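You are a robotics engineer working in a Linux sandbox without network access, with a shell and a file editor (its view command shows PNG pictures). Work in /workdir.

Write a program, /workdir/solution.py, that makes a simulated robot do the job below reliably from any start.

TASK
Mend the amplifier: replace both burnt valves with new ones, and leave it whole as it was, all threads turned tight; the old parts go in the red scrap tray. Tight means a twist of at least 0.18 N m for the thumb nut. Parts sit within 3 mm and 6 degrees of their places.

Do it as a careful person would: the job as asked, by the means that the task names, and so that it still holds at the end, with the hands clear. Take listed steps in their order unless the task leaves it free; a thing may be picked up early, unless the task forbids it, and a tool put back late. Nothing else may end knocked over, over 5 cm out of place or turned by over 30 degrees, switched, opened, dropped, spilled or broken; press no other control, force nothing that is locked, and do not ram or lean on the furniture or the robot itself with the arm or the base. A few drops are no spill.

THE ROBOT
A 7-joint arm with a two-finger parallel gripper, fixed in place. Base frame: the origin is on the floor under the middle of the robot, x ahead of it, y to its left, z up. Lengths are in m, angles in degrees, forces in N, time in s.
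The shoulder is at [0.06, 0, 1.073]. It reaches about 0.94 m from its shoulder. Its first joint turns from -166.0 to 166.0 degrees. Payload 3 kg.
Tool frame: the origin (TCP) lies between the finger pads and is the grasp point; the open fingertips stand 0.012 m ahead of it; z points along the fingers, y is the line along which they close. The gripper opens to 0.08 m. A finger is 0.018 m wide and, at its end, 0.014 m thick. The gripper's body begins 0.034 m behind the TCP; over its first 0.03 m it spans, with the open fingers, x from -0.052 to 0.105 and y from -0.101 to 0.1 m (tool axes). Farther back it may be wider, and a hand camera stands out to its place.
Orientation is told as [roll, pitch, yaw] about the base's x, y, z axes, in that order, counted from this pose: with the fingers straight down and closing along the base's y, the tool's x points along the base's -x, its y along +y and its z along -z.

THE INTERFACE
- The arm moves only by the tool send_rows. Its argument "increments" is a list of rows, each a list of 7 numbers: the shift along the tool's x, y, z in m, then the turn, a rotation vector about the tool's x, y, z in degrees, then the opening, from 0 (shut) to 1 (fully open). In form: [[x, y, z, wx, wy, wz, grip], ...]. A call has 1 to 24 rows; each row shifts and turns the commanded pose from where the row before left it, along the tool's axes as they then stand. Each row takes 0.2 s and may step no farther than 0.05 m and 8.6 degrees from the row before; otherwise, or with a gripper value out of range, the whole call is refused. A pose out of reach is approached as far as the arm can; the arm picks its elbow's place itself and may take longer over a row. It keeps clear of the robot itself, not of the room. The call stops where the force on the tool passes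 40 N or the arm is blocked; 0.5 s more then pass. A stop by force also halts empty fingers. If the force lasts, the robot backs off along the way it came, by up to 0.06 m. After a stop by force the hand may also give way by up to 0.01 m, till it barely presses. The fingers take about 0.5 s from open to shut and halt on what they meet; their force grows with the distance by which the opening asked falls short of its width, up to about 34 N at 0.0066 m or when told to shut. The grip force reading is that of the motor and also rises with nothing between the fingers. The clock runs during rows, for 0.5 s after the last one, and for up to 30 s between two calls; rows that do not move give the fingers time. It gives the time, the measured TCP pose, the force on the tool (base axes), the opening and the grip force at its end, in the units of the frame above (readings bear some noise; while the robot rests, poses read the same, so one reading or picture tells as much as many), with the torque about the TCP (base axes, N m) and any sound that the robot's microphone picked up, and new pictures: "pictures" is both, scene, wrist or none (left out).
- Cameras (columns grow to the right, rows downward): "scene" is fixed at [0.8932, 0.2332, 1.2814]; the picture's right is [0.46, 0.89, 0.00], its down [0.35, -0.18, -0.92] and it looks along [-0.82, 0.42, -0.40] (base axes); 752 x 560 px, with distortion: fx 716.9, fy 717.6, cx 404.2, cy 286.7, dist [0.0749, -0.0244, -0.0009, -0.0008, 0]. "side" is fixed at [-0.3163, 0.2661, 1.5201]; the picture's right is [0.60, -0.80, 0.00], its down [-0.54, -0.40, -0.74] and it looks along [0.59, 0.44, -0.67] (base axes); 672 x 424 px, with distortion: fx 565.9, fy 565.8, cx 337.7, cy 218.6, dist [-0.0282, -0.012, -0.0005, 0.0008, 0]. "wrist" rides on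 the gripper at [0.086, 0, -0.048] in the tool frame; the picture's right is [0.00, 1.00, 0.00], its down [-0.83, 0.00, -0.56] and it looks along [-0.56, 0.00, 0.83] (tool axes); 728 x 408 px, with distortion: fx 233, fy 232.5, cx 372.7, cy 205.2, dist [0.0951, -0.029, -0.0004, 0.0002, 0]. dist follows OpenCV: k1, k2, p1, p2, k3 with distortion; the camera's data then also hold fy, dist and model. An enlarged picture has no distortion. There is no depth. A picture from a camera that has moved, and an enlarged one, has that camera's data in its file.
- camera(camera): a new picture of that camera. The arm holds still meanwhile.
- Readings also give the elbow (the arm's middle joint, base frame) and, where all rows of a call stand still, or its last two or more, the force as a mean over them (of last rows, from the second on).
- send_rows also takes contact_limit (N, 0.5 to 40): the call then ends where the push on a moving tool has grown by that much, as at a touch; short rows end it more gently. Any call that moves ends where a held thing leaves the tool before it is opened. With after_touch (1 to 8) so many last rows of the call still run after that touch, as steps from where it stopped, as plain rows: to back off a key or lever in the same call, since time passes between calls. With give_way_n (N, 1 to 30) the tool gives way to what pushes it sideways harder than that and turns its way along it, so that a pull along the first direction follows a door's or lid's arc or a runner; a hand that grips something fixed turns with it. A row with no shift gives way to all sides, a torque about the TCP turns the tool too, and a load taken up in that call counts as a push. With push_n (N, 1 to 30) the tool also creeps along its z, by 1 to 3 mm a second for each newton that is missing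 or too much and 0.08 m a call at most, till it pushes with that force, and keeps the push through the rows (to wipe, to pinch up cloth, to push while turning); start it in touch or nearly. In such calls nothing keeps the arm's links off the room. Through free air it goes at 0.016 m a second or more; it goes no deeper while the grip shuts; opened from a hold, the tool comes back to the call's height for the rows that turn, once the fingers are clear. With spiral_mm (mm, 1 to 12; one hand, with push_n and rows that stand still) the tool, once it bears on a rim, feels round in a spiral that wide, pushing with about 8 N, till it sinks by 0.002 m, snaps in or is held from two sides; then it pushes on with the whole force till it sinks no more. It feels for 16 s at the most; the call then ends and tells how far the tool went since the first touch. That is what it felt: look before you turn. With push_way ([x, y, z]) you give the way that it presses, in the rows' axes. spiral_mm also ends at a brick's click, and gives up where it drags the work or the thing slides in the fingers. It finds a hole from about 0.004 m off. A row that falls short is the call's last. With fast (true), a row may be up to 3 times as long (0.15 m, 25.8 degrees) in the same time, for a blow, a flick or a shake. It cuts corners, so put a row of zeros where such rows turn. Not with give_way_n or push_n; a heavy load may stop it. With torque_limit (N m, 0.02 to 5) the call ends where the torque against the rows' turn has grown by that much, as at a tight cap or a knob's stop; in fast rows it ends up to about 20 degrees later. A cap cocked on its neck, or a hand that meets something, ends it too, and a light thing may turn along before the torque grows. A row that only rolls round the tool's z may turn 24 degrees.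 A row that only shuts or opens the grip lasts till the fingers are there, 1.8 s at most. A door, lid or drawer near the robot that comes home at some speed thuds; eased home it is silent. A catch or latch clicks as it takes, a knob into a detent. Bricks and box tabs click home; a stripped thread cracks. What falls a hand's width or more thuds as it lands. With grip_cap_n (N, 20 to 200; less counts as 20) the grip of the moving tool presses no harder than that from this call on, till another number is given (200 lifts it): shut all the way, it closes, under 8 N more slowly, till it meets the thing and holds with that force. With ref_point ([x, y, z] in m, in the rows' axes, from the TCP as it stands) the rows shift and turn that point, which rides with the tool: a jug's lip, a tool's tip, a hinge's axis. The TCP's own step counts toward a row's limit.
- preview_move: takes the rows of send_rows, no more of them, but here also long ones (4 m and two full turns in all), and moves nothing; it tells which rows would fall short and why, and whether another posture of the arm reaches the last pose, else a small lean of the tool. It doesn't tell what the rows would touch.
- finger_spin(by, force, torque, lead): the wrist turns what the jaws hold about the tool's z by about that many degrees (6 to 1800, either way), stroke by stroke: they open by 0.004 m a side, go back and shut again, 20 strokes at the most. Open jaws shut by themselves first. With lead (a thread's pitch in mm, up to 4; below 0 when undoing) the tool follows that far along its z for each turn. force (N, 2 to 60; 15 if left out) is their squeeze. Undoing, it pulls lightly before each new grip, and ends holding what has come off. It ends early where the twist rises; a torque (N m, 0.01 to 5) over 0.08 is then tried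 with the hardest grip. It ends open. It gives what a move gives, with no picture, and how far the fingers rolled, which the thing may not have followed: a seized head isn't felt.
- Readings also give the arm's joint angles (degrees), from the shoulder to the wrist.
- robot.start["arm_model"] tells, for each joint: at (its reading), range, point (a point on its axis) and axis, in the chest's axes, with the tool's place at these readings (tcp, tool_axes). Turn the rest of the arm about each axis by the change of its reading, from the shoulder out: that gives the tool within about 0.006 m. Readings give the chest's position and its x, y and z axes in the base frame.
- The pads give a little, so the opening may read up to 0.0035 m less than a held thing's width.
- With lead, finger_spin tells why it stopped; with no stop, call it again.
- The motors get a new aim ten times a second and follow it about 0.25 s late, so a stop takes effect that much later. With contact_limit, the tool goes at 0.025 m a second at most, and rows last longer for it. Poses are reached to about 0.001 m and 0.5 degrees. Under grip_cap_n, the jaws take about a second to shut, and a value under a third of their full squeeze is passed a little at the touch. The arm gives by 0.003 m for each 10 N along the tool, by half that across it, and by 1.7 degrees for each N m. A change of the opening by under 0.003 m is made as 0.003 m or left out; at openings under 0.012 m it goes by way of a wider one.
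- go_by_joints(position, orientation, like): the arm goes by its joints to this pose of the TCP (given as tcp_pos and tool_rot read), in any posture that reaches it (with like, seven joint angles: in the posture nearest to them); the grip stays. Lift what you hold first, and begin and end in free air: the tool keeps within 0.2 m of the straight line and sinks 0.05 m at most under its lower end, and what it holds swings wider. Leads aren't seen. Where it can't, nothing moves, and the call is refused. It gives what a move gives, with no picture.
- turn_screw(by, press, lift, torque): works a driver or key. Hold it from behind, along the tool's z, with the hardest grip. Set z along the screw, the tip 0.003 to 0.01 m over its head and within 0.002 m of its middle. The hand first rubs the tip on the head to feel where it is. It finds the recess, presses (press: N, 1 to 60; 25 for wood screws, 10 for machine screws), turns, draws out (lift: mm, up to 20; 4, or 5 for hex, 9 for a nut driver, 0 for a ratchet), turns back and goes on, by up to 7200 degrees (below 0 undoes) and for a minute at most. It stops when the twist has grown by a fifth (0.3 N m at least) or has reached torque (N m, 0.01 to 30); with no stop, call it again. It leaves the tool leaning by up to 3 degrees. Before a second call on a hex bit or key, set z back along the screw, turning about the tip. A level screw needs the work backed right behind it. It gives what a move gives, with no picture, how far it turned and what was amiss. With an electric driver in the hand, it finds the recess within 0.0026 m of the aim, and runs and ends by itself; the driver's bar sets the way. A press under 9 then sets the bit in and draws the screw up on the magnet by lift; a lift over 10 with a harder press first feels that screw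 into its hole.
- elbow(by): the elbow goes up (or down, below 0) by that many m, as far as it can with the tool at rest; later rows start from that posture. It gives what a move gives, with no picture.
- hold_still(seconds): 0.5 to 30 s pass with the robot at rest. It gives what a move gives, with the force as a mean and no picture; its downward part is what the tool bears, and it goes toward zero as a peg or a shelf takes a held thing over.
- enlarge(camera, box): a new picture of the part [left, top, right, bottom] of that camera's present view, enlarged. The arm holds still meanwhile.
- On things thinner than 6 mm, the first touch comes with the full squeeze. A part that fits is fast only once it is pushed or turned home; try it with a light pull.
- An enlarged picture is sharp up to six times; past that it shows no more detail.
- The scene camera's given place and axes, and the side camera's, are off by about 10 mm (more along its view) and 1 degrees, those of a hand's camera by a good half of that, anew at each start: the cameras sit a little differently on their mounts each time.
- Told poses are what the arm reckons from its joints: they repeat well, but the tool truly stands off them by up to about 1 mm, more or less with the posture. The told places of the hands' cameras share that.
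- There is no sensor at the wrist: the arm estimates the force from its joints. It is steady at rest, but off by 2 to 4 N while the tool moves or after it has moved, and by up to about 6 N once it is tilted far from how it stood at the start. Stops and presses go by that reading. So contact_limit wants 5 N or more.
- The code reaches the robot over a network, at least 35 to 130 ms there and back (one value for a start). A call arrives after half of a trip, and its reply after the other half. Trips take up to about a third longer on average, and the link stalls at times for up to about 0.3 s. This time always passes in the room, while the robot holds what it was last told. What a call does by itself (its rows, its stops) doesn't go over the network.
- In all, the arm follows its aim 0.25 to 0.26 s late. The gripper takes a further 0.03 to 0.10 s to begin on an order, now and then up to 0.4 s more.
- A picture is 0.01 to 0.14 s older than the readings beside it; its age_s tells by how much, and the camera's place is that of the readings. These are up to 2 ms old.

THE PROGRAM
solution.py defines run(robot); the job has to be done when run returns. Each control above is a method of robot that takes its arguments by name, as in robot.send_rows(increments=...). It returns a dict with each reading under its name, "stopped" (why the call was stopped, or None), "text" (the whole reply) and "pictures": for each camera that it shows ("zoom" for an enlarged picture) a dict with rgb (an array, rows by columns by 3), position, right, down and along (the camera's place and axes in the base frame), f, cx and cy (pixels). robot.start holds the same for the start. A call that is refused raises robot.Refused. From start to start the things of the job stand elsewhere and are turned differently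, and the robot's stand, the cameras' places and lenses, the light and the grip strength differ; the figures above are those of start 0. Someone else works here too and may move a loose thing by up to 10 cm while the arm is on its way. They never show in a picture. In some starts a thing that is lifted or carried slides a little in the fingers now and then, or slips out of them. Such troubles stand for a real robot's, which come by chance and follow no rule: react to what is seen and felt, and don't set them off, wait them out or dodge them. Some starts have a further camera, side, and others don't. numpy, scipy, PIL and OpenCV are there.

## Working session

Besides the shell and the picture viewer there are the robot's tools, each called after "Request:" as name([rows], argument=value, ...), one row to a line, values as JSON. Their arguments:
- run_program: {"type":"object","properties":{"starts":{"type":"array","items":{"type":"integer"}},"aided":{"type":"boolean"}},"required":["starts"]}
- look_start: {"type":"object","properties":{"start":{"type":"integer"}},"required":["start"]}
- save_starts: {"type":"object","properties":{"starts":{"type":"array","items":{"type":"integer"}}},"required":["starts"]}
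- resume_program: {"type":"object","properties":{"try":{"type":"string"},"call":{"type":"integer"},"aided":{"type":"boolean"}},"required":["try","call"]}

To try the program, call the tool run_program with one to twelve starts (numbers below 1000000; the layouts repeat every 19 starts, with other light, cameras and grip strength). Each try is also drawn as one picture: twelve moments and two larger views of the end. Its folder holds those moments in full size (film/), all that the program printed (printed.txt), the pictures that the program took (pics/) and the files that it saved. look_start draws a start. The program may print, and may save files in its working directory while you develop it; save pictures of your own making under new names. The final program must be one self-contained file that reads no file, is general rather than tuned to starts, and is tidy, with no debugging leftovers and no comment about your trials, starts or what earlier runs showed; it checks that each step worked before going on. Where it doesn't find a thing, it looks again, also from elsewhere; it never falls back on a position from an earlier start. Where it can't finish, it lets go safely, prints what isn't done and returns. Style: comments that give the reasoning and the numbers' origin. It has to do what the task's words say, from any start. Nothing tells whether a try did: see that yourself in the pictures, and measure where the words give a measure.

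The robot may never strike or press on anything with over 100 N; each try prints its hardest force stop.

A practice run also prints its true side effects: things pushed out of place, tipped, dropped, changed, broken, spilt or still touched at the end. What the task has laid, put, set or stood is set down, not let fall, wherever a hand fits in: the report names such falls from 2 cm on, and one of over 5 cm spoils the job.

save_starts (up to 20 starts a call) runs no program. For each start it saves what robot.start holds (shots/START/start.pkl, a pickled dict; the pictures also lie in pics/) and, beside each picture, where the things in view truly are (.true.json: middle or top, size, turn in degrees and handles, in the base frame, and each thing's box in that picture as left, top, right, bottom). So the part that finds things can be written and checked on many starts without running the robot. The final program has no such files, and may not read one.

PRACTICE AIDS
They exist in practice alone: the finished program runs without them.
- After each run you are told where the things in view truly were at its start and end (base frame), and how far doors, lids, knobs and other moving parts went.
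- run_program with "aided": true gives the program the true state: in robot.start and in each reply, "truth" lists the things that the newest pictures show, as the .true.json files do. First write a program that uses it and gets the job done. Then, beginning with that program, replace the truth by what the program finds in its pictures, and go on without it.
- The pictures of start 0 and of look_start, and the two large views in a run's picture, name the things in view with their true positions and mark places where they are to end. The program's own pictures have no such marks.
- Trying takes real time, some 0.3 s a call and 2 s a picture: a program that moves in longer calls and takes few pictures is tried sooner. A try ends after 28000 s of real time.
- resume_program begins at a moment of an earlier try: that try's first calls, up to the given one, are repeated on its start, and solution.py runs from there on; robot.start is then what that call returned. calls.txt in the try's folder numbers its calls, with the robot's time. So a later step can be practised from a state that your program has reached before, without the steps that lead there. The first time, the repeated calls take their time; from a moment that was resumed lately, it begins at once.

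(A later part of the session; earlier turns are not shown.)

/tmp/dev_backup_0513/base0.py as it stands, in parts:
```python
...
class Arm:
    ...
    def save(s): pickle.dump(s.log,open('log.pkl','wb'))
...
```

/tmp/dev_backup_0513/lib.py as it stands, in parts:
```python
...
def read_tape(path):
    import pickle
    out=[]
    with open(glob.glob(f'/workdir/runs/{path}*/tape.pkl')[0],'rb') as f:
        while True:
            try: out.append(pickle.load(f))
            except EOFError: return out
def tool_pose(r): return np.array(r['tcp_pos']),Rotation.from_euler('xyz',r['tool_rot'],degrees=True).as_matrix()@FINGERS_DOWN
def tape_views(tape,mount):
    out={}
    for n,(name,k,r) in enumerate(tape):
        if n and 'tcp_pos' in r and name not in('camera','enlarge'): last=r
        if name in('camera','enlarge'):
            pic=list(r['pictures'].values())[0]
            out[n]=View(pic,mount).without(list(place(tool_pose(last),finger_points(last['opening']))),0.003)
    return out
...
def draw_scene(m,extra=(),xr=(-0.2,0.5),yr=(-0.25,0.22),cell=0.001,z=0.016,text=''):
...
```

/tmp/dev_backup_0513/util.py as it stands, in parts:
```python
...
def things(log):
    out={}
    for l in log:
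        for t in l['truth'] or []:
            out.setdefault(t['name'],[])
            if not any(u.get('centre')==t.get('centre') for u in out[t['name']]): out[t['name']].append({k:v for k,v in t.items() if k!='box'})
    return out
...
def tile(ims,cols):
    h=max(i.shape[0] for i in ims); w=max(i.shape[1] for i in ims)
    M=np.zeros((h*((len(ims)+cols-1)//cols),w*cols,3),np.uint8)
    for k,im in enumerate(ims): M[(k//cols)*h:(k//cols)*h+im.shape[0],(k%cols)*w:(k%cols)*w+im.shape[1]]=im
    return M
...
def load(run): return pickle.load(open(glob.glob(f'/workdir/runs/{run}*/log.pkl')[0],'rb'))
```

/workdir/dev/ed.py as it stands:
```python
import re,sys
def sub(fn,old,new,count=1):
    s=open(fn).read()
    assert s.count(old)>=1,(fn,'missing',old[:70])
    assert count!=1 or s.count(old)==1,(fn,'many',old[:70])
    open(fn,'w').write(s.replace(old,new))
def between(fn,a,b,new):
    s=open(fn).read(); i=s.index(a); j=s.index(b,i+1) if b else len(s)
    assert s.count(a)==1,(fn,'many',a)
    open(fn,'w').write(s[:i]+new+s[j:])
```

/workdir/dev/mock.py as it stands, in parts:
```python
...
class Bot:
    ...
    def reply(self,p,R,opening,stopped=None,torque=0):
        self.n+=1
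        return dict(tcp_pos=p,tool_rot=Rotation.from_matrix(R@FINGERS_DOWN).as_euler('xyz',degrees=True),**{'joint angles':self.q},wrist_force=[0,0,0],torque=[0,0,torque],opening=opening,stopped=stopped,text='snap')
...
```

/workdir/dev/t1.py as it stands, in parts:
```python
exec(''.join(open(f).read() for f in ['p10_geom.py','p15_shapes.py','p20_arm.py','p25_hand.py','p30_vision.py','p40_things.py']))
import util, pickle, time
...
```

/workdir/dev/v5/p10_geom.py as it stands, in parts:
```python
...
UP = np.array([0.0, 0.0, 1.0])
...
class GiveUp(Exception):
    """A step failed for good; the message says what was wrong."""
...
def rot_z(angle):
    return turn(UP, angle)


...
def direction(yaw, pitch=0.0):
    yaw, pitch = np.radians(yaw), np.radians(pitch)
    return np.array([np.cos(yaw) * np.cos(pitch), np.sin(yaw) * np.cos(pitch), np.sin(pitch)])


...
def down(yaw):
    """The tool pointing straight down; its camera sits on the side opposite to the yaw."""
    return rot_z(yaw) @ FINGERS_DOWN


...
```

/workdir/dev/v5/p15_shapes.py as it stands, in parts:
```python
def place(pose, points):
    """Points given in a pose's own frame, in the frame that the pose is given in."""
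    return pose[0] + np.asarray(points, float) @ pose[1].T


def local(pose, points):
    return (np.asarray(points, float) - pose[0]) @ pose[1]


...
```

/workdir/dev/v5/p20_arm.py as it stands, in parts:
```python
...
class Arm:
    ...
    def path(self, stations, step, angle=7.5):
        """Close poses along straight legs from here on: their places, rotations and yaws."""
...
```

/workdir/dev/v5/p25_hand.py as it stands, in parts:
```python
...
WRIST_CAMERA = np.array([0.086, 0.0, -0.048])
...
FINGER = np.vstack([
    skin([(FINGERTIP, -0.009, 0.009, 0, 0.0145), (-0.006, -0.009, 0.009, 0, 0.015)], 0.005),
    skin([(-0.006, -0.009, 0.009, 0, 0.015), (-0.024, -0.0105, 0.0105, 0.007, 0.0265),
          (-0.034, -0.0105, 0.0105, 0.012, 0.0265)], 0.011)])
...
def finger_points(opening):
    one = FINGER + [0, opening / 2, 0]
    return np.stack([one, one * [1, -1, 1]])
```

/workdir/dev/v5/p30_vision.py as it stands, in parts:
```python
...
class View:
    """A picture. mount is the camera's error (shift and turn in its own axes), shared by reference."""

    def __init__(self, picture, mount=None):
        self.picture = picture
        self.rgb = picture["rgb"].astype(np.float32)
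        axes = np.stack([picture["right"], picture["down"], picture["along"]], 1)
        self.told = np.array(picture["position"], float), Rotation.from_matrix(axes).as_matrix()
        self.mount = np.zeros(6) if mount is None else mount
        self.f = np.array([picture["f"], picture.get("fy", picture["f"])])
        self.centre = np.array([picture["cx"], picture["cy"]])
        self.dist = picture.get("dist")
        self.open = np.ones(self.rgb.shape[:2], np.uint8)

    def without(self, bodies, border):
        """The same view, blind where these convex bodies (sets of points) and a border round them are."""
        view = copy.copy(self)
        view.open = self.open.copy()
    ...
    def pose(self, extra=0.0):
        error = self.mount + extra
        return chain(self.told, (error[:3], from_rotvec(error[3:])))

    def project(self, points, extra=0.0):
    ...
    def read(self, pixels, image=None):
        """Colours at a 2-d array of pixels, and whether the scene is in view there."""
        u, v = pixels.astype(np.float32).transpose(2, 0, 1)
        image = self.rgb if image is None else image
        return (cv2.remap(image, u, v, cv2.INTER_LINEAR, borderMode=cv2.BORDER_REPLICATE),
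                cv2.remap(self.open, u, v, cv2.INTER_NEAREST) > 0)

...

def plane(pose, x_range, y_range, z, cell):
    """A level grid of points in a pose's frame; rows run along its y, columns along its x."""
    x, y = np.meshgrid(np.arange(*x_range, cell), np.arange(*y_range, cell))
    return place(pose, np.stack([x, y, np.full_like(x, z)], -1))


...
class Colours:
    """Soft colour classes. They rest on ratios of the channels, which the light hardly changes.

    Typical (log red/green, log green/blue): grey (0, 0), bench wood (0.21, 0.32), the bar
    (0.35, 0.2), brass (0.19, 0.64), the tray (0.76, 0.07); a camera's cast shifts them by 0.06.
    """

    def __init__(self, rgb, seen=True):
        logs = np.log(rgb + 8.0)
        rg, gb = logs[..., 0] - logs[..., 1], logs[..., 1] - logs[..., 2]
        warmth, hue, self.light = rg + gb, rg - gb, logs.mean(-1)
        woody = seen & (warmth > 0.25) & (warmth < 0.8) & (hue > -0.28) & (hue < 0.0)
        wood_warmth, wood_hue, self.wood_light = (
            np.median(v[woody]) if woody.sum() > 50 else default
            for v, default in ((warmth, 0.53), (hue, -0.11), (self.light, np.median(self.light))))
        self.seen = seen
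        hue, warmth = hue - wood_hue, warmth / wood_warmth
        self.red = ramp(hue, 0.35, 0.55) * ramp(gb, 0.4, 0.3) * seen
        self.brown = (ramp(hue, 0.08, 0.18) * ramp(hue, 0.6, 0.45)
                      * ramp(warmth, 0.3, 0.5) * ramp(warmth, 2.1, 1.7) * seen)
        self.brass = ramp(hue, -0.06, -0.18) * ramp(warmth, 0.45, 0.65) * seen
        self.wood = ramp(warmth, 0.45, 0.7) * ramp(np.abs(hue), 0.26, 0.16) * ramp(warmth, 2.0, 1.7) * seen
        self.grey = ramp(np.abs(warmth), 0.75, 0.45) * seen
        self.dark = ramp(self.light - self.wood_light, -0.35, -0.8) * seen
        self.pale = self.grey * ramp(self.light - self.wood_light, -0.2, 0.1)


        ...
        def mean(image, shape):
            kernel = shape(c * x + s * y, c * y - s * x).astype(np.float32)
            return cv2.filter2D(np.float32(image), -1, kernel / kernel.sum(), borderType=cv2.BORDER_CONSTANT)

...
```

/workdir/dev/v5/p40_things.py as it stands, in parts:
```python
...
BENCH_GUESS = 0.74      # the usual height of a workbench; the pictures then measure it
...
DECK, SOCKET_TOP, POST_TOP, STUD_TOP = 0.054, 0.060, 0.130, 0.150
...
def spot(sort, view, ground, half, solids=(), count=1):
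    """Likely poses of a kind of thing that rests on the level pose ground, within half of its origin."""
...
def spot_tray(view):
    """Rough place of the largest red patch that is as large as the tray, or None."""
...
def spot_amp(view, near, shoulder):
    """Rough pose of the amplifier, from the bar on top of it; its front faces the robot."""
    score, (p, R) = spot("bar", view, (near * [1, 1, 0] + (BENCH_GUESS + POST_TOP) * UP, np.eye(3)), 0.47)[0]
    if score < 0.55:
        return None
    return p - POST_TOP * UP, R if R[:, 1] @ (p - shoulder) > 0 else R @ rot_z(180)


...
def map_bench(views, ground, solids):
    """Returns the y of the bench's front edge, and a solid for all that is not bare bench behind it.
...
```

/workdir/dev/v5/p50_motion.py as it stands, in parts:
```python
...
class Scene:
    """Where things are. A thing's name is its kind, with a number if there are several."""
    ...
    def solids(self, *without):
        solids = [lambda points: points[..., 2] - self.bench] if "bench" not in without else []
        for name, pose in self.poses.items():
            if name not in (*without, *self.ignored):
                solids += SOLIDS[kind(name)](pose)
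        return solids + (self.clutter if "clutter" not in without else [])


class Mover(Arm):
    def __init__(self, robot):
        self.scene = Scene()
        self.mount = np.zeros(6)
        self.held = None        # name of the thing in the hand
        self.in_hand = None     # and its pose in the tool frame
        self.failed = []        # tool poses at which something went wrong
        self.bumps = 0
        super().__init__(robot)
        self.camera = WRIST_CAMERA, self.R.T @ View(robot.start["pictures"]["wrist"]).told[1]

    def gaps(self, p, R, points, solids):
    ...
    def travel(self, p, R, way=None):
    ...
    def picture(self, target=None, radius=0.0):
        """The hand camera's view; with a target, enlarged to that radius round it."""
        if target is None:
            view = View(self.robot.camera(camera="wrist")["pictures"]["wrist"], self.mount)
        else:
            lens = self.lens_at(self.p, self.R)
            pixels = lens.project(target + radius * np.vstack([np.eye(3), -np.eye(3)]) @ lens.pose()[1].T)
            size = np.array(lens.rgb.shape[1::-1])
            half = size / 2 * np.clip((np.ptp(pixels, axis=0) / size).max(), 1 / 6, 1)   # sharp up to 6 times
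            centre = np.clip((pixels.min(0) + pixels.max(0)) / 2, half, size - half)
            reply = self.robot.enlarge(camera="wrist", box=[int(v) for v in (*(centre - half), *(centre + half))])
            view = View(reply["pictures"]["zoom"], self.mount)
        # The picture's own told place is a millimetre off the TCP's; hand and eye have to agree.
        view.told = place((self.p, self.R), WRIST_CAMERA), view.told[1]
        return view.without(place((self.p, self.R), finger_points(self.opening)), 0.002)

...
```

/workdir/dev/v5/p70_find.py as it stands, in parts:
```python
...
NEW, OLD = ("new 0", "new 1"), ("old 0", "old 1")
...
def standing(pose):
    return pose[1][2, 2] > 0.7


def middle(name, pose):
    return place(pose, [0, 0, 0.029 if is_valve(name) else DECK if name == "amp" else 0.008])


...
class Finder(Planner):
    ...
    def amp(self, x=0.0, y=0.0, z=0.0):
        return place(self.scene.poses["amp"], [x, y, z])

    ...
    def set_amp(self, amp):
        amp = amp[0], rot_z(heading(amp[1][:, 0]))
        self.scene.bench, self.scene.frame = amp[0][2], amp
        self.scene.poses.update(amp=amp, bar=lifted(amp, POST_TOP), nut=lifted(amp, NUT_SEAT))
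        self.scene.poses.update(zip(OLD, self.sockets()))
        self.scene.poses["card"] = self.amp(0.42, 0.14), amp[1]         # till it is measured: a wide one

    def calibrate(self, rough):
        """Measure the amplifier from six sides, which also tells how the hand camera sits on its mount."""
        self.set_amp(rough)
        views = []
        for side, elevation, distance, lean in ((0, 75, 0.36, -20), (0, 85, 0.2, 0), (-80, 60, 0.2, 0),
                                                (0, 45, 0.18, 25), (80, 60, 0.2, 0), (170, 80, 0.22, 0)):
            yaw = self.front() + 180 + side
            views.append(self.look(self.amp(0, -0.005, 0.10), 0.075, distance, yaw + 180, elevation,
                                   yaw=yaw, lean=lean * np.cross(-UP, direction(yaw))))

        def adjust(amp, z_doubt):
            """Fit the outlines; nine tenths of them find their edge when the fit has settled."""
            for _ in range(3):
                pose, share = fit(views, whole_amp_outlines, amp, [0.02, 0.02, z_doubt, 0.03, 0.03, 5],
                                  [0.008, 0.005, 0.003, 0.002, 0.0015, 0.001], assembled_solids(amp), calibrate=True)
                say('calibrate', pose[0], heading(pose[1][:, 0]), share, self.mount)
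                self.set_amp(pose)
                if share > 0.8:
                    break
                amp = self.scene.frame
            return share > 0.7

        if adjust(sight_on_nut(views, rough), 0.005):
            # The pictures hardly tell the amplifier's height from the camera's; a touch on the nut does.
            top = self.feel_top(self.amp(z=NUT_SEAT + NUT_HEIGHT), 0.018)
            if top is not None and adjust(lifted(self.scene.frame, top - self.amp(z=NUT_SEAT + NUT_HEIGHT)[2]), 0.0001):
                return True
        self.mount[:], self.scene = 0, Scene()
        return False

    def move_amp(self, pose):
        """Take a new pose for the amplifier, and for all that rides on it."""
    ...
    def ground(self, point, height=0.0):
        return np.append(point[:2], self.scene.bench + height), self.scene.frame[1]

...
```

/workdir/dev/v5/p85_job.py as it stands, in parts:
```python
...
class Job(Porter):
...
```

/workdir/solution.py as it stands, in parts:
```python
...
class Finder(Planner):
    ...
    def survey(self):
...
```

View /workdir/pics/a.png

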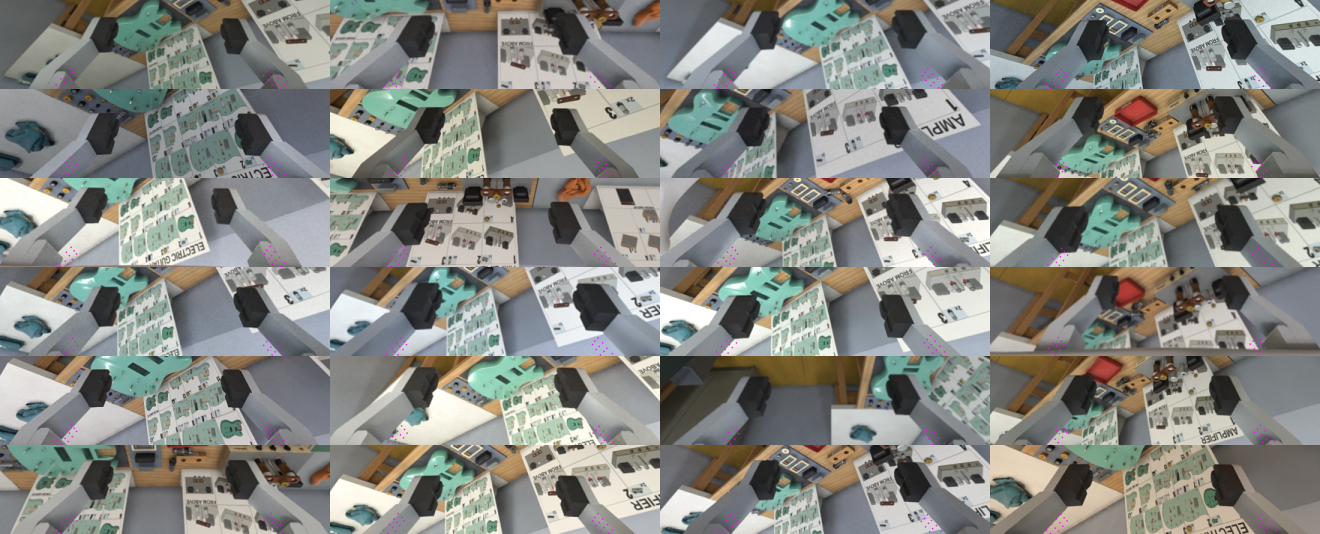

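```bash
cd /workdir/dev; cat > /tmp/e.py <<'E'
from ed import *
sub('p30_vision.py','''    """A picture. mount is the camera's error (shift and turn in its own axes), shared by reference."""

    def __init__(self, picture, mount=None):
        self.picture = picture
        self.rgb = picture["rgb"].astype(np.float32)
''','''    """A picture. mount is the camera's error (shift and turn in its own axes), shared by reference.

    gains on red, green and blue take out its colour cast; what is burnt out stays white.
    """

    def __init__(self, picture, mount=None, gains=1.0):
        self.picture = picture
        self.rgb = np.minimum(picture["rgb"] * gains, 255 * np.min(gains)).astype(np.float32)
''')
sub('p30_vision.py','''

def plane(pose,''','''
    def balance(self, points):
        """The further gains that make a grey thing at these points look grey. Stronger tints are other things."""
        colours, seen = self.read(self.project(points.reshape(1, -1, 3)))
        logs = np.log(colours[seen] + 1)
        tints = np.vstack([np.zeros(3), logs - logs.mean(1, keepdims=True)])
        return np.exp(-np.median(tints[np.abs(tints).max(1) < 0.2], axis=0))


def plane(pose,''')
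sub('p30_vision.py','''    Typical (log red/green, log green/blue): grey (0, 0), bench wood (0.21, 0.32), the bar
    (0.35, 0.2), brass (0.19, 0.64), the tray (0.76, 0.07); a camera's cast shifts them by 0.06.''',
'''    Typical (log red/green, log green/blue) once the cast is out: grey (0, 0), bench wood
    (0.21, 0.29), the bar (0.35, 0.2), brass (0.19, 0.64), the tray (0.76, 0.07).''')
sub('p50_motion.py','''        self.camera = WRIST_CAMERA, self.R.T @ View(robot.start["pictures"]["wrist"]).told[1]
''','''        first = View(robot.start["pictures"]["wrist"])
        self.camera = WRIST_CAMERA, self.R.T @ first.told[1]
        # The fingers are grey behind their black tips, and always in view.
        self.gains = first.balance(place((self.p, self.R), finger_points(self.opening)[:, FINGER[:, 2] < -0.01]))
''')
sub('p50_motion.py','["pictures"]["wrist"], self.mount)\n        else','["pictures"]["wrist"], self.mount, self.gains)\n        else')
sub('p50_motion.py','View(reply["pictures"]["zoom"], self.mount)','View(reply["pictures"]["zoom"], self.mount, self.gains)')
sub('p70_find.py','''0.0001):
                return True
''','''0.0001):
                # The grey deck is lit as the parts are, so it tells the cast better than the fingers did.
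                self.gains *= views[0].balance(plane(self.scene.frame, (-0.11, 0.11), (-0.015, 0.04), DECK, 0.004))
                say("gains", self.gains)
                return True
''')
E
PYTHONPATH=. python3 /tmp/e.py; grep -n "say(" p70_find.py; cat > t85.py <<'E'
"""detection margins on recorded surveys, as they are and made worse"""
from lib import *
import re,io,contextlib
say=lambda *a:None
def spoil(pic,mode,rng):
    rgb=pic['rgb'].astype(np.float32)
    if 'w' in mode: rgb=rgb*np.exp([0.13,0,-0.12])
    if 'c' in mode: rgb=rgb*np.exp([-0.13,0,0.12])
    if 'd' in mode: rgb=rgb*0.6+rng.normal(0,2.5,rgb.shape)
    if 'l' in mode: rgb=rgb*1.25
    if 'b' in mode: rgb=cv2.GaussianBlur(rgb,(0,0),1.1)
    return {**pic,'rgb':np.clip(rgb,0,255).astype(np.uint8)}
L=pickle.load(open('layouts.pkl','rb'))
def lr(c): l=np.log(np.asarray(c,float)+8); return np.array([l[0]-l[1],l[1]-l[2]])
def one(run,mode):
    rng=np.random.default_rng(0); t=read_tape(run); i=int(run.split('start')[1])%19; P=L[i]
    for name,k,r in t[:60]:
        if isinstance(r,dict):
            for c in r.get('pictures') or {}: r['pictures'][c]=spoil(r['pictures'][c],mode,rng)
    class R: start=t[0][2]
    j=Job(R); log=open(f'/workdir/runs/{run}/log.txt').read()
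    m=re.findall(r'calibrate (\[[^\]]*\]) (\S+) \S+ (\[[^\]]*\])',log)
    def view(n):
        last=[r for name,k,r in t[:n] if name not in('camera','enlarge')][-1]
        v=View(list(t[n][2]['pictures'].values())[0],j.mount,j.gains); T=tool_pose(last); v.told=place(T,WRIST_CAMERA),v.told[1]
        return v.without(place(T,finger_points(last['opening'])),0.002)
    ns=[n for n,(name,k,r) in enumerate(t[:60]) if name in('camera','enlarge')]
    v=view(ns[0]); tray=spot_tray(v); out=f'{run[-3:]}{mode:3s}'
    out+=' T'+''.join('1' if (x:=spot_tray(View(p))) is not None and np.linalg.norm((x-P['tray'][0])[:2])<0.1 else '0' for c,p in R.start['pictures'].items() if c!='wrist')
    if tray is None: return out+' NO TRAY'
    s=spot("bar", v, (tray * [1, 1, 0] + (BENCH_GUESS + POST_TOP) * UP, np.eye(3)), 0.47,count=6)
    good=[a for a,p in s if np.linalg.norm((p[0]-P['amp'][0])[:2])<0.03]; bad=[a for a,p in s if np.linalg.norm((p[0]-P['amp'][0])[:2])>0.06]
    out+=' amp %.2f/%.2f'%(max(good or[0]),max(bad or [0]))
    if not m: return out
    j.mount[:]=eval(m[-1][2]); j.set_amp((np.array(eval(m[-1][0])),rot_z(float(m[-1][1])))); g0=j.gains.copy()
    j.gains*=view(ns[1]).balance(plane(j.scene.frame, (-0.11, 0.11), (-0.015, 0.04), DECK, 0.004))
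    o=view(ns[0]); wood=np.median(o.read(o.project(plane(j.scene.frame,(-0.12,0.12),(-0.2,-0.1),0,0.004)))[0].reshape(-1,3),0)
    out+=' d%s wood%s'%(np.round(np.log(j.gains/g0),2),lr(wood).round(2))
    card=view(ns[7]); right=view(ns[8]); 
    def margin(sort,v,centre,half,truth,solids):
        s=spot(sort,v,j.ground(centre),half,solids,count=8); res=[]
        for q in truth:
            hit=[a for a,p in s if np.linalg.norm((middle(sort,p)-middle(sort,q))[:2])<0.016 and (sort!='new' or p[1][:,2]@q[1][:,2]>0.85)]
            res.append('%.2f'%max(hit or [0]))
        bad=[a for a,p in s if all(np.linalg.norm((middle(sort,p)-middle(sort,q))[:2])>=0.016 or sort=='new' and p[1][:,2]@q[1][:,2]<=0.85 for q in truth)]
        return ' %s %s/%.2f'%(sort,','.join(res),max(bad or [0]))
    del j.scene.poses['card']
    out+=margin('card',card,j.amp(0.29,0.16),(0.2,0.05),[P['card']],j.scene.solids('bench'))
    j.scene.poses['card']=P['card']
    out+=margin('tray',right,tray,0.06,[P['tray']],j.scene.solids('bench')); j.scene.poses['tray']=P['tray']
    out+=margin('holder',right,j.amp(0.29,0.03),0.12,[P['holder']],j.scene.solids('bench')); j.scene.poses['holder']=P['holder']
    lying=[P[n] for n in NEW if not standing(P[n])]
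    near=[q for q in lying if local(P['amp'],q[0])[0]>0.16]; far=[q for q in lying if local(P['amp'],q[0])[0]<=0.16]
    out+=margin('new',right,j.amp(0.29,0.03),0.13,near,j.scene.solids('bench'))
    if far:
        n=min(ns[9:14],key=lambda n:np.linalg.norm(view(n).pose()[0]-j.amp(0,-0.17,0.33)))
        out+=margin('new',view(n),j.amp(0,-0.12),(0.2,0.08),far,j.scene.solids('bench'))
    return out
if __name__=='__main__':
    for a in sys.argv[1:]:
        run,mode=a.split(':'); print(one(os.path.basename(glob.glob(f'/workdir/runs/*_start{run}')[-1]),mode),flush=True)
E
time ./mk t85.py $(for i in 200 201 202 203 204 205 206 207 208 209 210 211 212 213 214 215 216 217 218 300 301 302 303 304 305 306 307 308 309 310 311; do echo $i:; done) | sort
```

```text
124:                say('calibrate', pose[0], heading(pose[1][:, 0]), share, self.mount)
137:                say("gains", self.gains)
161:            say('amp again', share, 1000 * (pose[0] - self.amp()), rotvec(pose[1] @ self.scene.poses["amp"][1].T))
231:        say('examine', name, share, 1000 * local(self.scene.frame, middle(name, pose)), wrap(heading(pose[1][:, 2 if is_valve(name) and not standing(pose) else 0]) - self.front() - 90))
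247:        say('confirm', name, share, 1000 * (middle(name, now) - middle(name, pose)), rotvec(now[1] @ pose[1].T)[2])
269:            say('spot', name, score, 1000 * local(self.scene.frame, middle(name, pose)))
332:                say('scrap', count, [round(float(score), 2) for score, _ in spots])
377:            say('mark', share, np.nanmax(np.append(clear, -9)), np.argmax(np.nan_to_num(clear)), int(np.isfinite(clear).sum()), 1000 * local(self.scene.frame, now[0]))
200    T11 amp 0.82/0.43 d[-0.02  0.    0.02] wood[0.19 0.25] card 1.00/0.76 tray 0.86/0.52 holder 1.65/0.73 new 0.81,0.83/0.51
201    T11 amp 0.71/0.46 d[-0.02 -0.01  0.03] wood[0.2  0.27] card 1.00/0.74 tray 0.98/0.56 holder 1.48/0.69 new 0.95,0.35/0.55
202    T11 amp 0.89/0.53 d[-0.03 -0.    0.03] wood[0.2  0.27] card 1.00/0.77 tray 0.70/0.57 holder 1.49/0.77 new 0.72,0.79/0.46
203    T11 amp 0.84/0.46 d[-0.01  0.    0.  ] wood[0.2  0.28] card 1.00/0.76 tray 0.88/0.49 holder 1.57/0.71 new 0.91,0.84/0.56
204    T11 amp 0.84/0.50 d[-0.  0. -0.] wood[0.2  0.28] card 0.50/0.79 tray 0.99/0.58 holder 1.55/0.66 new 0.86,0.48/0.47
205    T11 amp 0.77/0.40 d[-0.01 -0.    0.01] wood[0.2  0.29] card 1.00/0.74 tray 0.76/0.54 holder 1.68/0.72 new 0.74,0.87/0.48
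206    T11 amp 0.86/0.49 d[-0.03 -0.01  0.04] wood[0.2  0.28] card 1.00/0.73 tray 0.73/0.58 holder 1.48/0.80 new 0.78,0.79/0.43
207    T11 amp 0.80/0.42 d[-0.03 -0.    0.03] wood[0.2  0.28] card 1.00/0.75 tray 0.86/0.51 holder 1.57/0.72 new 0.70,0.79/0.50
208    T11 amp 0.87/0.51 d[-0.  0. -0.] wood[0.21 0.29] card 1.00/0.79 tray 0.90/0.55 holder 1.59/0.86 new 0.70/0.40 new 0.91/0.45
209    T11 amp 0.93/0.48 d[-0.  0.  0.] wood[0.2  0.27] card 1.00/0.76 tray 0.92/0.57 holder 1.43/0.79 new 0.86,0.73/0.46
210    T11 amp 0.86/0.51 d[-0.03 -0.    0.03] wood[0.19 0.27] card 1.00/0.74 tray 0.69/0.62 holder 1.46/0.75 new 0.84,0.70/0.58
211    T11 amp 0.84/0.47 d[-0.02  0.    0.02] wood[0.2 0.3] card 1.00/0.75 tray 0.83/0.51 holder 1.41/0.77 new 0.87,0.73/0.63
212    T11 amp 0.87/0.41 d[ 0.01 -0.   -0.01] wood[0.2  0.28] card 1.00/0.73 tray 0.71/0.52 holder 1.62/0.73 new 0.80,0.87/0.50
213    T11 amp 0.86/0.42 d[ 0. -0. -0.] wood[0.2  0.27] card 1.00/0.77 tray 0.89/0.52 holder 1.36/0.74 new 0.76/0.45 new 0.87/0.45
214    T11 amp 0.77/0.40 d[-0.04 -0.01  0.04] wood[0.2  0.27] card 0.98/0.73 tray 0.69/0.60 holder 1.49/0.80 new 0.65,0.87/0.47
215    T11 amp 0.78/0.43 d[-0.02 -0.01  0.03] wood[0.21 0.3 ] card 1.00/0.74 tray 0.73/0.56 holder 1.51/0.79 new 0.73,0.92/0.57
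216    T11 amp 0.80/0.48 d[-0.02 -0.    0.02] wood[0.19 0.26] card 1.00/0.73 tray 0.81/0.46 holder 1.06/0.59 new 0.98/0.45
217    T11 amp 0.79/0.49 d[ 0.  0. -0.] wood[0.2  0.29] card 1.00/0.75 tray 0.82/0.46 holder 1.58/0.70 new 0.78,0.52/0.37
218    T11 amp 0.75/0.37 d[-0.03 -0.    0.03] wood[0.2  0.28] card 1.00/0.73 tray 0.76/0.52 holder 1.55/0.81 new 0.82,0.75/0.40
300    T11 amp 0.74/0.38 d[ 0.01 -0.   -0.01] wood[0.21 0.28] card 1.00/0.75 tray 0.77/0.55 holder 1.62/0.71 new 0.78,0.86/0.49
301    T11 amp 0.86/0.51 d[-0.02 -0.    0.02] wood[0.2  0.25] card 1.00/0.75 tray 0.79/0.51 holder 1.52/0.81 new 0.72,0.80/0.45
302    T11 amp 0.84/0.39 d[ 0.01 -0.   -0.  ] wood[0.2  0.27] card 1.00/0.75 tray 0.91/0.54 holder 1.57/0.70 new 0.65,0.80/0.50
303    T11 amp 0.83/0.52 d[-0. -0.  0.] wood[0.22 0.3 ] card 1.00/0.79 tray 0.89/0.54 holder 1.61/0.79 new 0.71/0.47 new 0.93/0.48
304    T11 amp 0.87/0.48 d[ 0.03 -0.01 -0.02] wood[0.21 0.29] card 1.00/0.77 tray 0.89/0.56 holder 1.44/0.78 new 0.86,0.66/0.48
305    T11 amp 0.87/0.45 d[-0.04 -0.    0.04] wood[0.19 0.26] card 1.00/0.73 tray 0.66/0.60 holder 1.49/0.75 new 0.86,0.66/0.58
306    T11 amp 0.83/0.47 d[-0.03 -0.    0.03] wood[0.21 0.28] card 1.00/0.76 tray 0.84/0.51 holder 1.39/0.75 new 0.87,0.75/0.60
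307    T11 amp 0.90/0.50 d[-0.02 -0.    0.02] wood[0.2  0.28] card 1.00/0.74 tray 0.77/0.54 holder 1.56/0.66 new 0.68,0.96/0.52
308    T11 amp 0.86/0.42 d[-0.  0.  0.] wood[0.21 0.28] card 1.00/0.75 tray 0.92/0.53 holder 1.38/0.75 new 0.65/0.46 new 0.93/0.50
309    T11 amp 0.78/0.42 d[-0.02 -0.    0.02] wood[0.2  0.28] card 0.99/0.76 tray 0.71/0.58 holder 1.52/0.80 new 0.64,0.90/0.47
310    T11 amp 0.78/0.42
311    T11 amp 0.90/0.42 d[-0.02 -0.    0.02] wood[0.2  0.27] card 1.00/0.73 tray 0.87/0.48 holder 1.05/0.59 new 0.98/0.46
real	0m59.168s
user	1m47.499s
sys	0m2.391s
```

```bash
cd /workdir/dev; time ./mk t85.py $(for i in 200 201 203 204 206 208 210 214 216 217 303 305 308; do echo $i:wl $i:cdb $i:cl; done) | sort | sed 's/ d\[[^]]*\]//'; cat > t86.py <<'E'
from lib import *
ims=[]
for run in ('035_start201','035_start204','036_start217'):
    t=read_tape(run); ns=[n for n,(name,k,r) in enumerate(t[:60]) if name in('camera','enlarge')]
    for n in ns[7:9]: ims.append(list(t[n][2]['pictures'].values())[0]['rgb'])
util.save('/workdir/pics/a.png',util.tile(ims,2))
E
python3 t86.py
```

```text
200cdb T11 amp 0.77/0.42 wood[0.19 0.25] card 1.00/0.76 tray 0.86/0.52 holder 1.62/0.73 new 0.79,0.81/0.50
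200cl  T11 amp 0.76/0.45 wood[0.   0.24] card 1.00/0.75 tray 0.87/0.52 holder 1.65/0.75 new 0.81,0.83/0.51
200wl  T11 amp 0.71/0.44 wood[0.   0.23] card 1.00/0.75 tray 0.87/0.52 holder 1.64/0.75 new 0.81,0.83/0.50
201cdb T11 amp 0.65/0.48 wood[0.19 0.26] card 1.00/0.74 tray 0.98/0.56 holder 1.43/0.67 new 0.95,0.33/0.46
201cl  T11 amp 0.70/0.44 wood[0.   0.26] card 1.00/0.74 tray 0.98/0.56 holder 1.47/0.68 new 0.95,0.36/0.55
201wl  T11 amp 0.68/0.44 wood[0.   0.21] card 1.00/0.74 tray 0.98/0.56 holder 1.42/0.67 new 0.94,0.35/0.55
203cdb T11 amp 0.82/0.46 wood[0.19 0.27] card 1.00/0.77 tray 0.87/0.48 holder 1.55/0.71 new 0.91,0.82/0.57
203cl  T11 amp 0.84/0.47 wood[0.2  0.29] card 1.00/0.76 tray 0.88/0.49 holder 1.58/0.71 new 0.91,0.85/0.57
203wl  T11 amp 0.83/0.46 wood[0.21 0.29] card 1.00/0.76 tray 0.88/0.49 holder 1.58/0.71 new 0.91,0.85/0.57
204cdb T11 amp 0.82/0.43 wood[0.19 0.27] card 0.51/0.75 tray 0.99/0.57 holder 1.54/0.65 new 0.85,0.52/0.48
204cl  T11 amp 0.85/0.49 wood[0.2  0.28] card 0.51/0.80 tray 0.99/0.58 holder 1.55/0.66 new 0.87,0.48/0.48
204wl  T11 amp 0.77/0.55 wood[0.09 0.28] card 0.51/0.80 tray 0.98/0.58 holder 1.55/0.66 new 0.87,0.46/0.48
206cdb T11 amp 0.79/0.46 wood[0.19 0.27] card 1.00/0.75 tray 0.72/0.58 holder 1.47/0.80 new 0.75,0.79/0.39
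206cl  T11 amp 0.82/0.50 wood[0.12 0.28] card 1.00/0.73 tray 0.73/0.58 holder 1.48/0.80 new 0.79,0.79/0.45
206wl  T11 amp 0.78/0.49 wood[0.01 0.29] card 1.00/0.73 tray 0.73/0.58 holder 1.47/0.81 new 0.78,0.79/0.43
208cdb T11 amp 0.81/0.39 wood[0.2  0.28] card 1.00/0.78 tray 0.90/0.55 holder 1.58/0.81 new 0.67/0.34 new 0.91/0.46
208cl  T11 amp 0.85/0.53 wood[0.15 0.29] card 1.00/0.79 tray 0.90/0.55 holder 1.59/0.85 new 0.71/0.41 new 0.91/0.47
208wl  T11 amp 0.65/0.55 wood[0.06 0.3 ] card 1.00/0.79 tray 0.89/0.54 holder 1.56/0.82 new 0.71/0.40 new 0.91/0.47
210cdb T11 amp 0.79/0.47 wood[0.18 0.26] card 1.00/0.74 tray 0.68/0.61 holder 1.42/0.73 new 0.82,0.66/0.57
210cl  T11 amp 0.78/0.54 wood[0.1  0.28] card 1.00/0.74 tray 0.68/0.59 holder 1.40/0.74 new 0.85,0.70/0.55
210wl  T11 amp 0.71/0.51 wood[0.   0.27] card 1.00/0.74 tray 0.69/0.58 holder 1.27/0.71 new 0.83,0.66/0.50
214cdb T11 amp 0.73/0.36 wood[0.19 0.27] card 0.98/0.75 tray 0.69/0.60 holder 1.48/0.81 new 0.62,0.89/0.44
214cl  T11 amp 0.78/0.41 wood[0.01 0.27] card 0.98/0.73 tray 0.69/0.60 holder 1.49/0.80 new 0.66,0.89/0.49
214wl  T11 amp 0.76/0.40 wood[0.05 0.28] card 0.98/0.73 tray 0.69/0.60 holder 1.49/0.80 new 0.66,0.88/0.49
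216cdb T11 amp 0.76/0.44 wood[0.19 0.25] card 1.00/0.74 tray 0.81/0.46 holder 1.02/0.59 new 0.98/0.46
216cl  T11 amp 0.75/0.52 wood[0.06 0.28] card 1.00/0.73 tray 0.82/0.46 holder 1.03/0.58 new 0.98/0.46
216wl  T11 amp 0.77/0.51 wood[0.09 0.27] card 1.00/0.73 tray 0.81/0.46 holder 1.04/0.59 new 0.98/0.46
217cdb T11 amp 0.82/0.47 wood[0.19 0.28] card 1.00/0.76 tray 0.81/0.46 holder 1.57/0.70 new 0.76,0.48/0.36
217cl  T11 amp 0.79/0.48 wood[0.2  0.29] card 1.00/0.75 tray 0.82/0.46 holder 1.57/0.70 new 0.79,0.53/0.38
217wl  T11 amp 0.69/0.50 wood[0.08 0.29] card 1.00/0.75 tray 0.81/0.46 holder 1.57/0.70 new 0.80,0.53/0.39
303cdb T11 amp 0.82/0.45 wood[0.21 0.29] card 1.00/0.78 tray 0.89/0.54 holder 1.61/0.75 new 0.67/0.39 new 0.94/0.48
303cl  T11 amp 0.85/0.52 wood[0.2  0.31] card 1.00/0.79 tray 0.89/0.55 holder 1.61/0.77 new 0.72/0.48 new 0.94/0.48
303wl  T11 amp 0.77/0.52 wood[0.22 0.31] card 1.00/0.79 tray 0.89/0.55 holder 1.61/0.80 new 0.72/0.48 new 0.93/0.48
305cdb T11 amp 0.82/0.47 wood[0.19 0.26] card 1.00/0.72 tray 0.66/0.60 holder 1.44/0.74 new 0.83,0.63/0.57
305cl  T11 amp 0.77/0.53 wood[0.   0.24] card 1.00/0.73 tray 0.66/0.60 holder 1.47/0.76 new 0.86,0.67/0.56
305wl  T11 amp 0.78/0.52 wood[0.   0.27] card 1.00/0.73 tray 0.66/0.60 holder 1.49/0.76 new 0.87,0.67/0.57
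308cdb T11 amp 0.89/0.45 wood[0.19 0.26] card 1.00/0.77 tray 0.91/0.53 holder 1.39/0.77 new 0.63/0.44 new 0.91/0.50
308cl  T11 amp 0.92/0.45 wood[0.18 0.27] card 1.00/0.75 tray 0.92/0.53 holder 1.38/0.76 new 0.66/0.46 new 0.95/0.52
308wl  T11 amp 0.85/0.42 wood[0.21 0.28] card 1.00/0.75 tray 0.92/0.53 holder 1.38/0.76 new 0.67/0.45 new 0.95/0.51
real	1m21.590s
user	2m33.903s
sys	0m1.495s
```

View /workdir/pics/a.png

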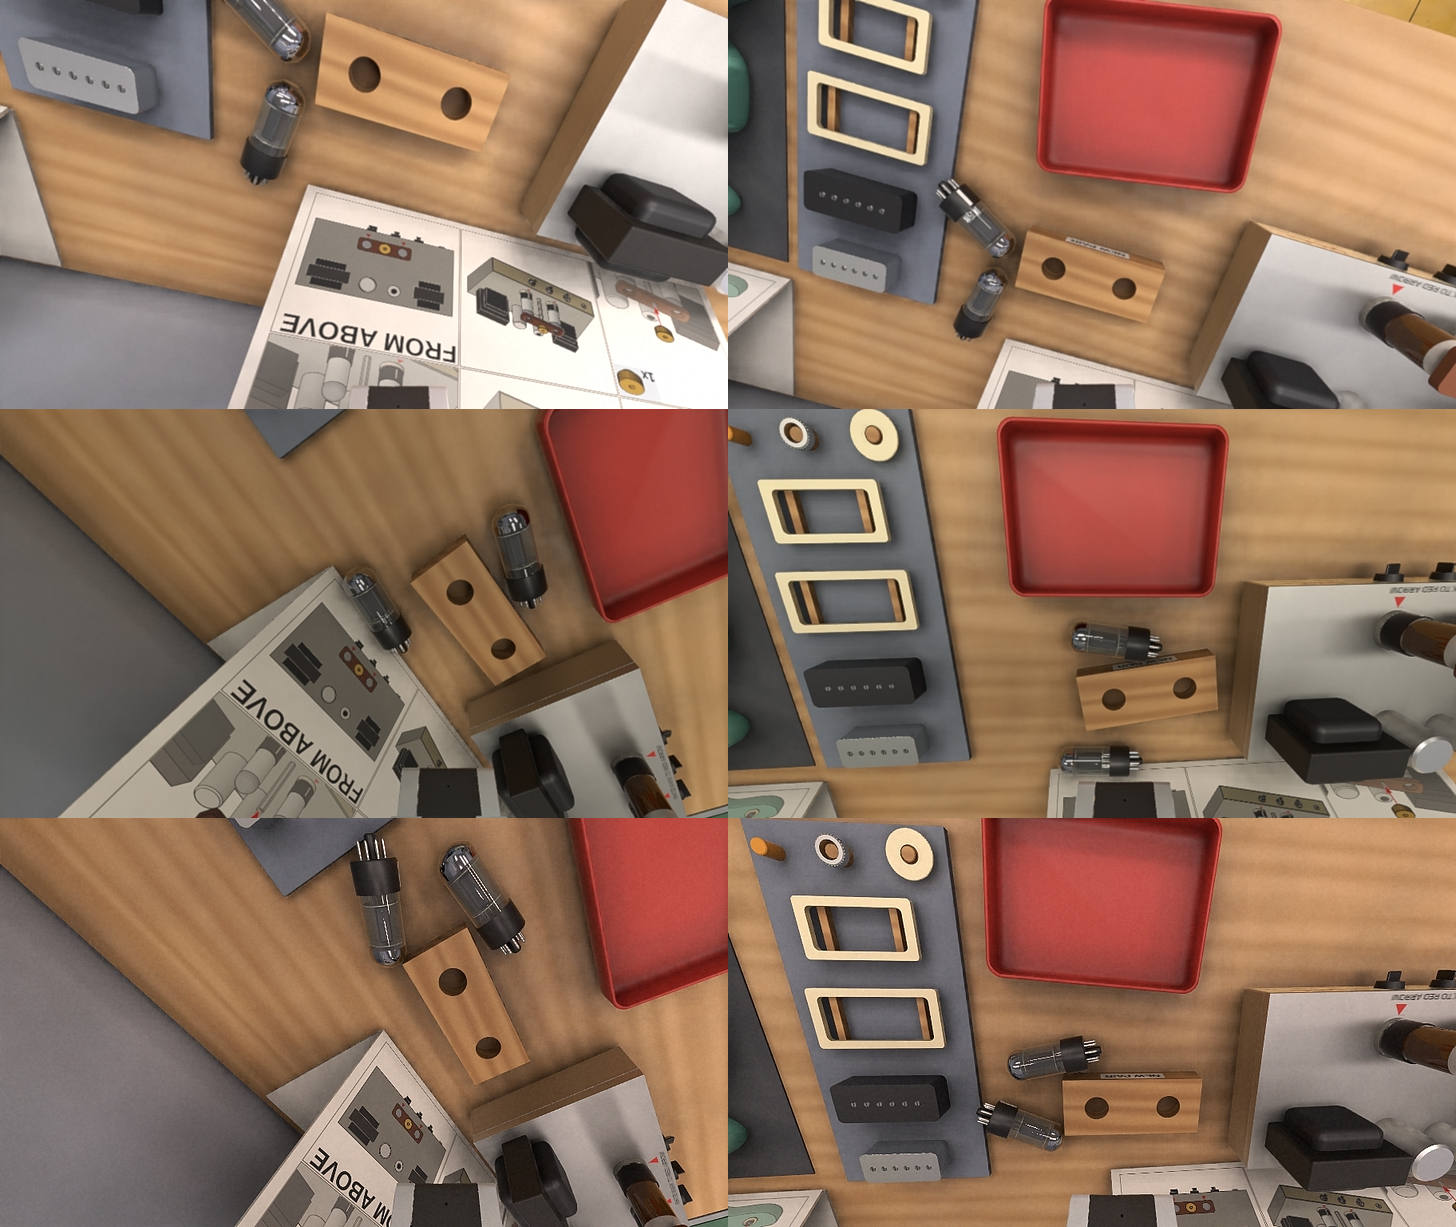

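```bash
cd /workdir/dev; cat > /tmp/e.py <<'E'
from ed import *
between('p70_find.py','        azimuths += sorted(range(-140','    def set_amp','''        azimuths += sorted(range(-140, 141, 40), key=lambda azimuth: abs(azimuth - here))[:5]
        for doubt, sweep in ((1.0, azimuths), (LENIENT, azimuths[:-4] + list(range(-140, 141, 40)))):
            for azimuth in sweep:
                # From 0.4 m over the bench, the wide hand camera takes in all of it.
                out = self.kin.shoulder + 0.45 * direction(azimuth)
                with contextlib.suppress(NoRoom):
                    self.travel(np.append(out[:2], BENCH_GUESS + 0.41), down(azimuth))
                view = self.picture()
                tray = spot_tray(view)
                if tray is not None:
                    score, amp = spot_amp(view, tray, self.kin.shoulder)
                    if score > doubt * CONVINCING_BAR and self.calibrate(amp):
                        return view, tray
        raise GiveUp("the amplifier was not found")

''')
E
grep -n "edge" p*.py | grep -v "def \|#" | head -20; grep -h "edge" ../runs/039_start30[2-6]/log.txt | head; cat > t87.py <<'E'
from lib import *
# measured bench edge in recorded surveys
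import re
for run in ('035_start201','035_start204','036_start217','039_start304','039_start306','039_start303'):
    tape=read_tape(run); log=open(f'/workdir/runs/{run}/log.txt').read()
    m=re.findall(r'calibrate (\[[^\]]*\]) (\S+) \S+ (\[[^\]]*\])',log); mount=np.array(eval(m[-1][2])); V=tape_views(tape,mount); ns=sorted(V)
    P=pickle.load(open('layouts.pkl','rb'))[int(run[-3:])%19]; s=Scene(); s.poses=P; amp=P['amp']
    e,c=map_bench([V[n] for n in ns[:1]+ns[8:9]+ns[11:12]],amp,s.solids('bench')); print(run,e)
E
python3 t87.py
```

```text
p30_vision.py:207:    """Look across a thing's outlines for the picture's edges, up to reach to either side.
p30_vision.py:209:    Returns the outlines' points (thing's frame), their normals and edges (pixels), and weights.
p30_vision.py:225:        edge = pixels + (offsets[at] + fraction * (offsets[1] - offsets[0]))[:, None] * normal
p30_vision.py:228:        columns.append([column[seen.all(1)] for column in (points, normal, edge, weight)])
p30_vision.py:233:    """Move a thing's pose till its outlines lie on the edges in all views.
p30_vision.py:238:    Returns the pose and the share of the outlines that found their edge.
p30_vision.py:247:        edges = [find_edges(view, pose, outlines, reach, solids, x[6:12] + x[part])
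p30_vision.py:252:            for view, part, (points, normal, edge, weight) in zip(views, own, edges):
p30_vision.py:255:                miss = np.sum((view.project(world, x[6:12] + x[part]) - edge) * normal, 1) * seen[:, 2] / view.f[0]
p40_things.py:262:    """Wood on wood: it shows by its straight edges and its two holes, dark or with a valve in them."""
p40_things.py:270:        edges = (mean(ends, lambda x, y: within(x1 - 0.002, x1 + 0.002, -y1, y1)(np.abs(x), y))
p40_things.py:273:        return (edges + sum(np.clip(hole, 0, 0.4) for hole in holes)) * mean(colours.wood, within(-x1, x1, -y1, y1))
p40_things.py:358:    """Returns the y of the bench's front edge, and a solid for all that is not bare bench behind it.
p40_things.py:377:    edge = int(np.median(np.argmin(taken[:, column - 30:column + 40], axis=0)))
p40_things.py:378:    taken[:edge + 2] = False
p40_things.py:386:    return corner[1] + cell * edge, distance
p50_motion.py:23:        """How far points are behind the bench's front edge."""
p50_motion.py:24:        return local(self.frame, points)[..., 1] - self.edge
p60_plan.py:36:    the pads' middle 19.5 mm off its origin, both touch 4 mm inside their edge and miss the pins.
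p60_plan.py:93:    """The shut fingertips on a point, flat or with one edge, at any yaw."""
035_start201 -0.215
035_start204 -0.22
036_start217 -0.22
039_start304 -0.22
039_start306 -0.22
039_start303 -0.22
```

```bash
cd /workdir/dev; cat > t88.py <<'E'
import lib
from lib import read_tape
import glob,contextlib
exec(''.join(open(f).read() for f in sorted(glob.glob('/workdir/dev/v5/p[0-8][0-9]_*.py'))))
say=lambda *a:None
tape=read_tape('039_start304')
class R:
    start=tape[0][2]; n=0
    class Refused(Exception): pass
    def __getattr__(s,name):
        def call(**k):
            R.n+=1; assert tape[R.n][0]==name
            return tape[R.n][2]
        return call
j=Job(R()); j.survey(); print(R.n,j.scene.edge)
j.scene.poses['amp']; import util
util.save('/workdir/pics/a.png',lib.draw_scene(j,xr=(-0.4,0.6),yr=(-0.4,0.25)))
E
python3 t88.py; grep -n "brink" v5/*.py ../runs/039_start304/solution.py
```

```text
45 -0.265
v5/p60_plan.py:183:        brink = 10 * ramp(self.scene.inboard(points), 0.07, 0.02) * (sort in ("new", "nut"))
v5/p60_plan.py:188:            cost = turn_cost + 10 * np.linalg.norm(points - near, axis=1) + 3 * ramp(gaps, AMPLE, room) + brink
../runs/039_start304/solution.py:1483:        brink = 10 * ramp(self.scene.inboard(points), 0.07, 0.02) * (sort in ("new", "nut"))
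../runs/039_start304/solution.py:1488:            cost = turn_cost + 10 * np.linalg.norm(points - near, axis=1) + 3 * ramp(gaps, AMPLE, room) + brink
```

View /workdir/pics/a.png

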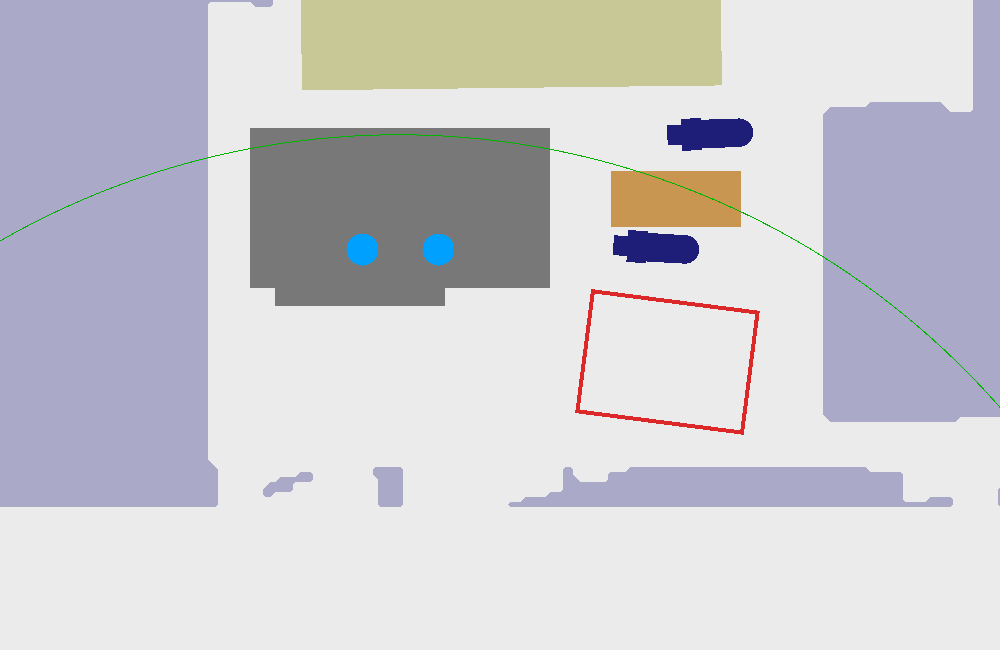

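```bash
cd /workdir/dev; cat > t89.py <<'E'
"""collect the three views that the bench map is made from, for every recorded survey"""
import lib,os,pickle
from lib import read_tape
import glob,contextlib,sys
exec(''.join(open(f).read() for f in sorted(glob.glob('/workdir/dev/v5/p[0-8][0-9]_*.py'))))
say=lambda *a:None
_mb=map_bench
def map_bench(views,ground,solids):
    OUT.update(views=[(v.picture,v.told,v.mount,v.open) for v in views],ground=ground,poses=dict(j.scene.poses)); return _mb(views,ground,solids)
for run in sys.argv[1:]:
    tape=read_tape(run); OUT={}
    class R:
        start=tape[0][2]; n=0
        class Refused(Exception): pass
        def __getattr__(s,name):
            def call(**k):
                R.n+=1; assert tape[R.n][0]==name
                return tape[R.n][2]
            return call
    j=Job(R())
    try: j.survey()
    except Exception as e: print(run,'ERR',repr(e)[:50]); continue
    OUT['start']=tape[0][2]; OUT['cal']=[r for n,k,r in tape if n=='enlarge'][0]['pictures']['zoom']
    pickle.dump(OUT,open(f'/tmp/map_{run[-3:]}.pkl','wb')); print(run,j.scene.edge,flush=True)
E
time ./mk t89.py $(cd ../runs; ls -d 03[5689]_start* | grep -v -e 308 -e 310) | sort | tr '\n' ';'
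```

```text
035_start200 -0.255;035_start201 -0.215;035_start202 -0.23500000000000001;035_start203 -0.23;035_start204 -0.265;035_start205 -0.22;035_start206 -0.265;035_start207 -0.215;035_start208 -0.265;035_start209 -0.265;036_start210 -0.26;036_start211 -0.275;036_start212 -0.24000000000000002;036_start213 -0.265;036_start214 -0.215;036_start215 -0.25;036_start216 -0.23;036_start217 -0.265;036_start218 -0.22;036_start220 -0.215;038_start300 -0.265;038_start301 -0.26;039_start302 -0.22;039_start303 -0.27;039_start304 -0.265;039_start305 -0.26;039_start306 -0.275;039_start307 -0.215;039_start309 -0.23;039_start311 -0.23;
real	4m58.445s
user	9m20.111s
sys	0m13.479s
```

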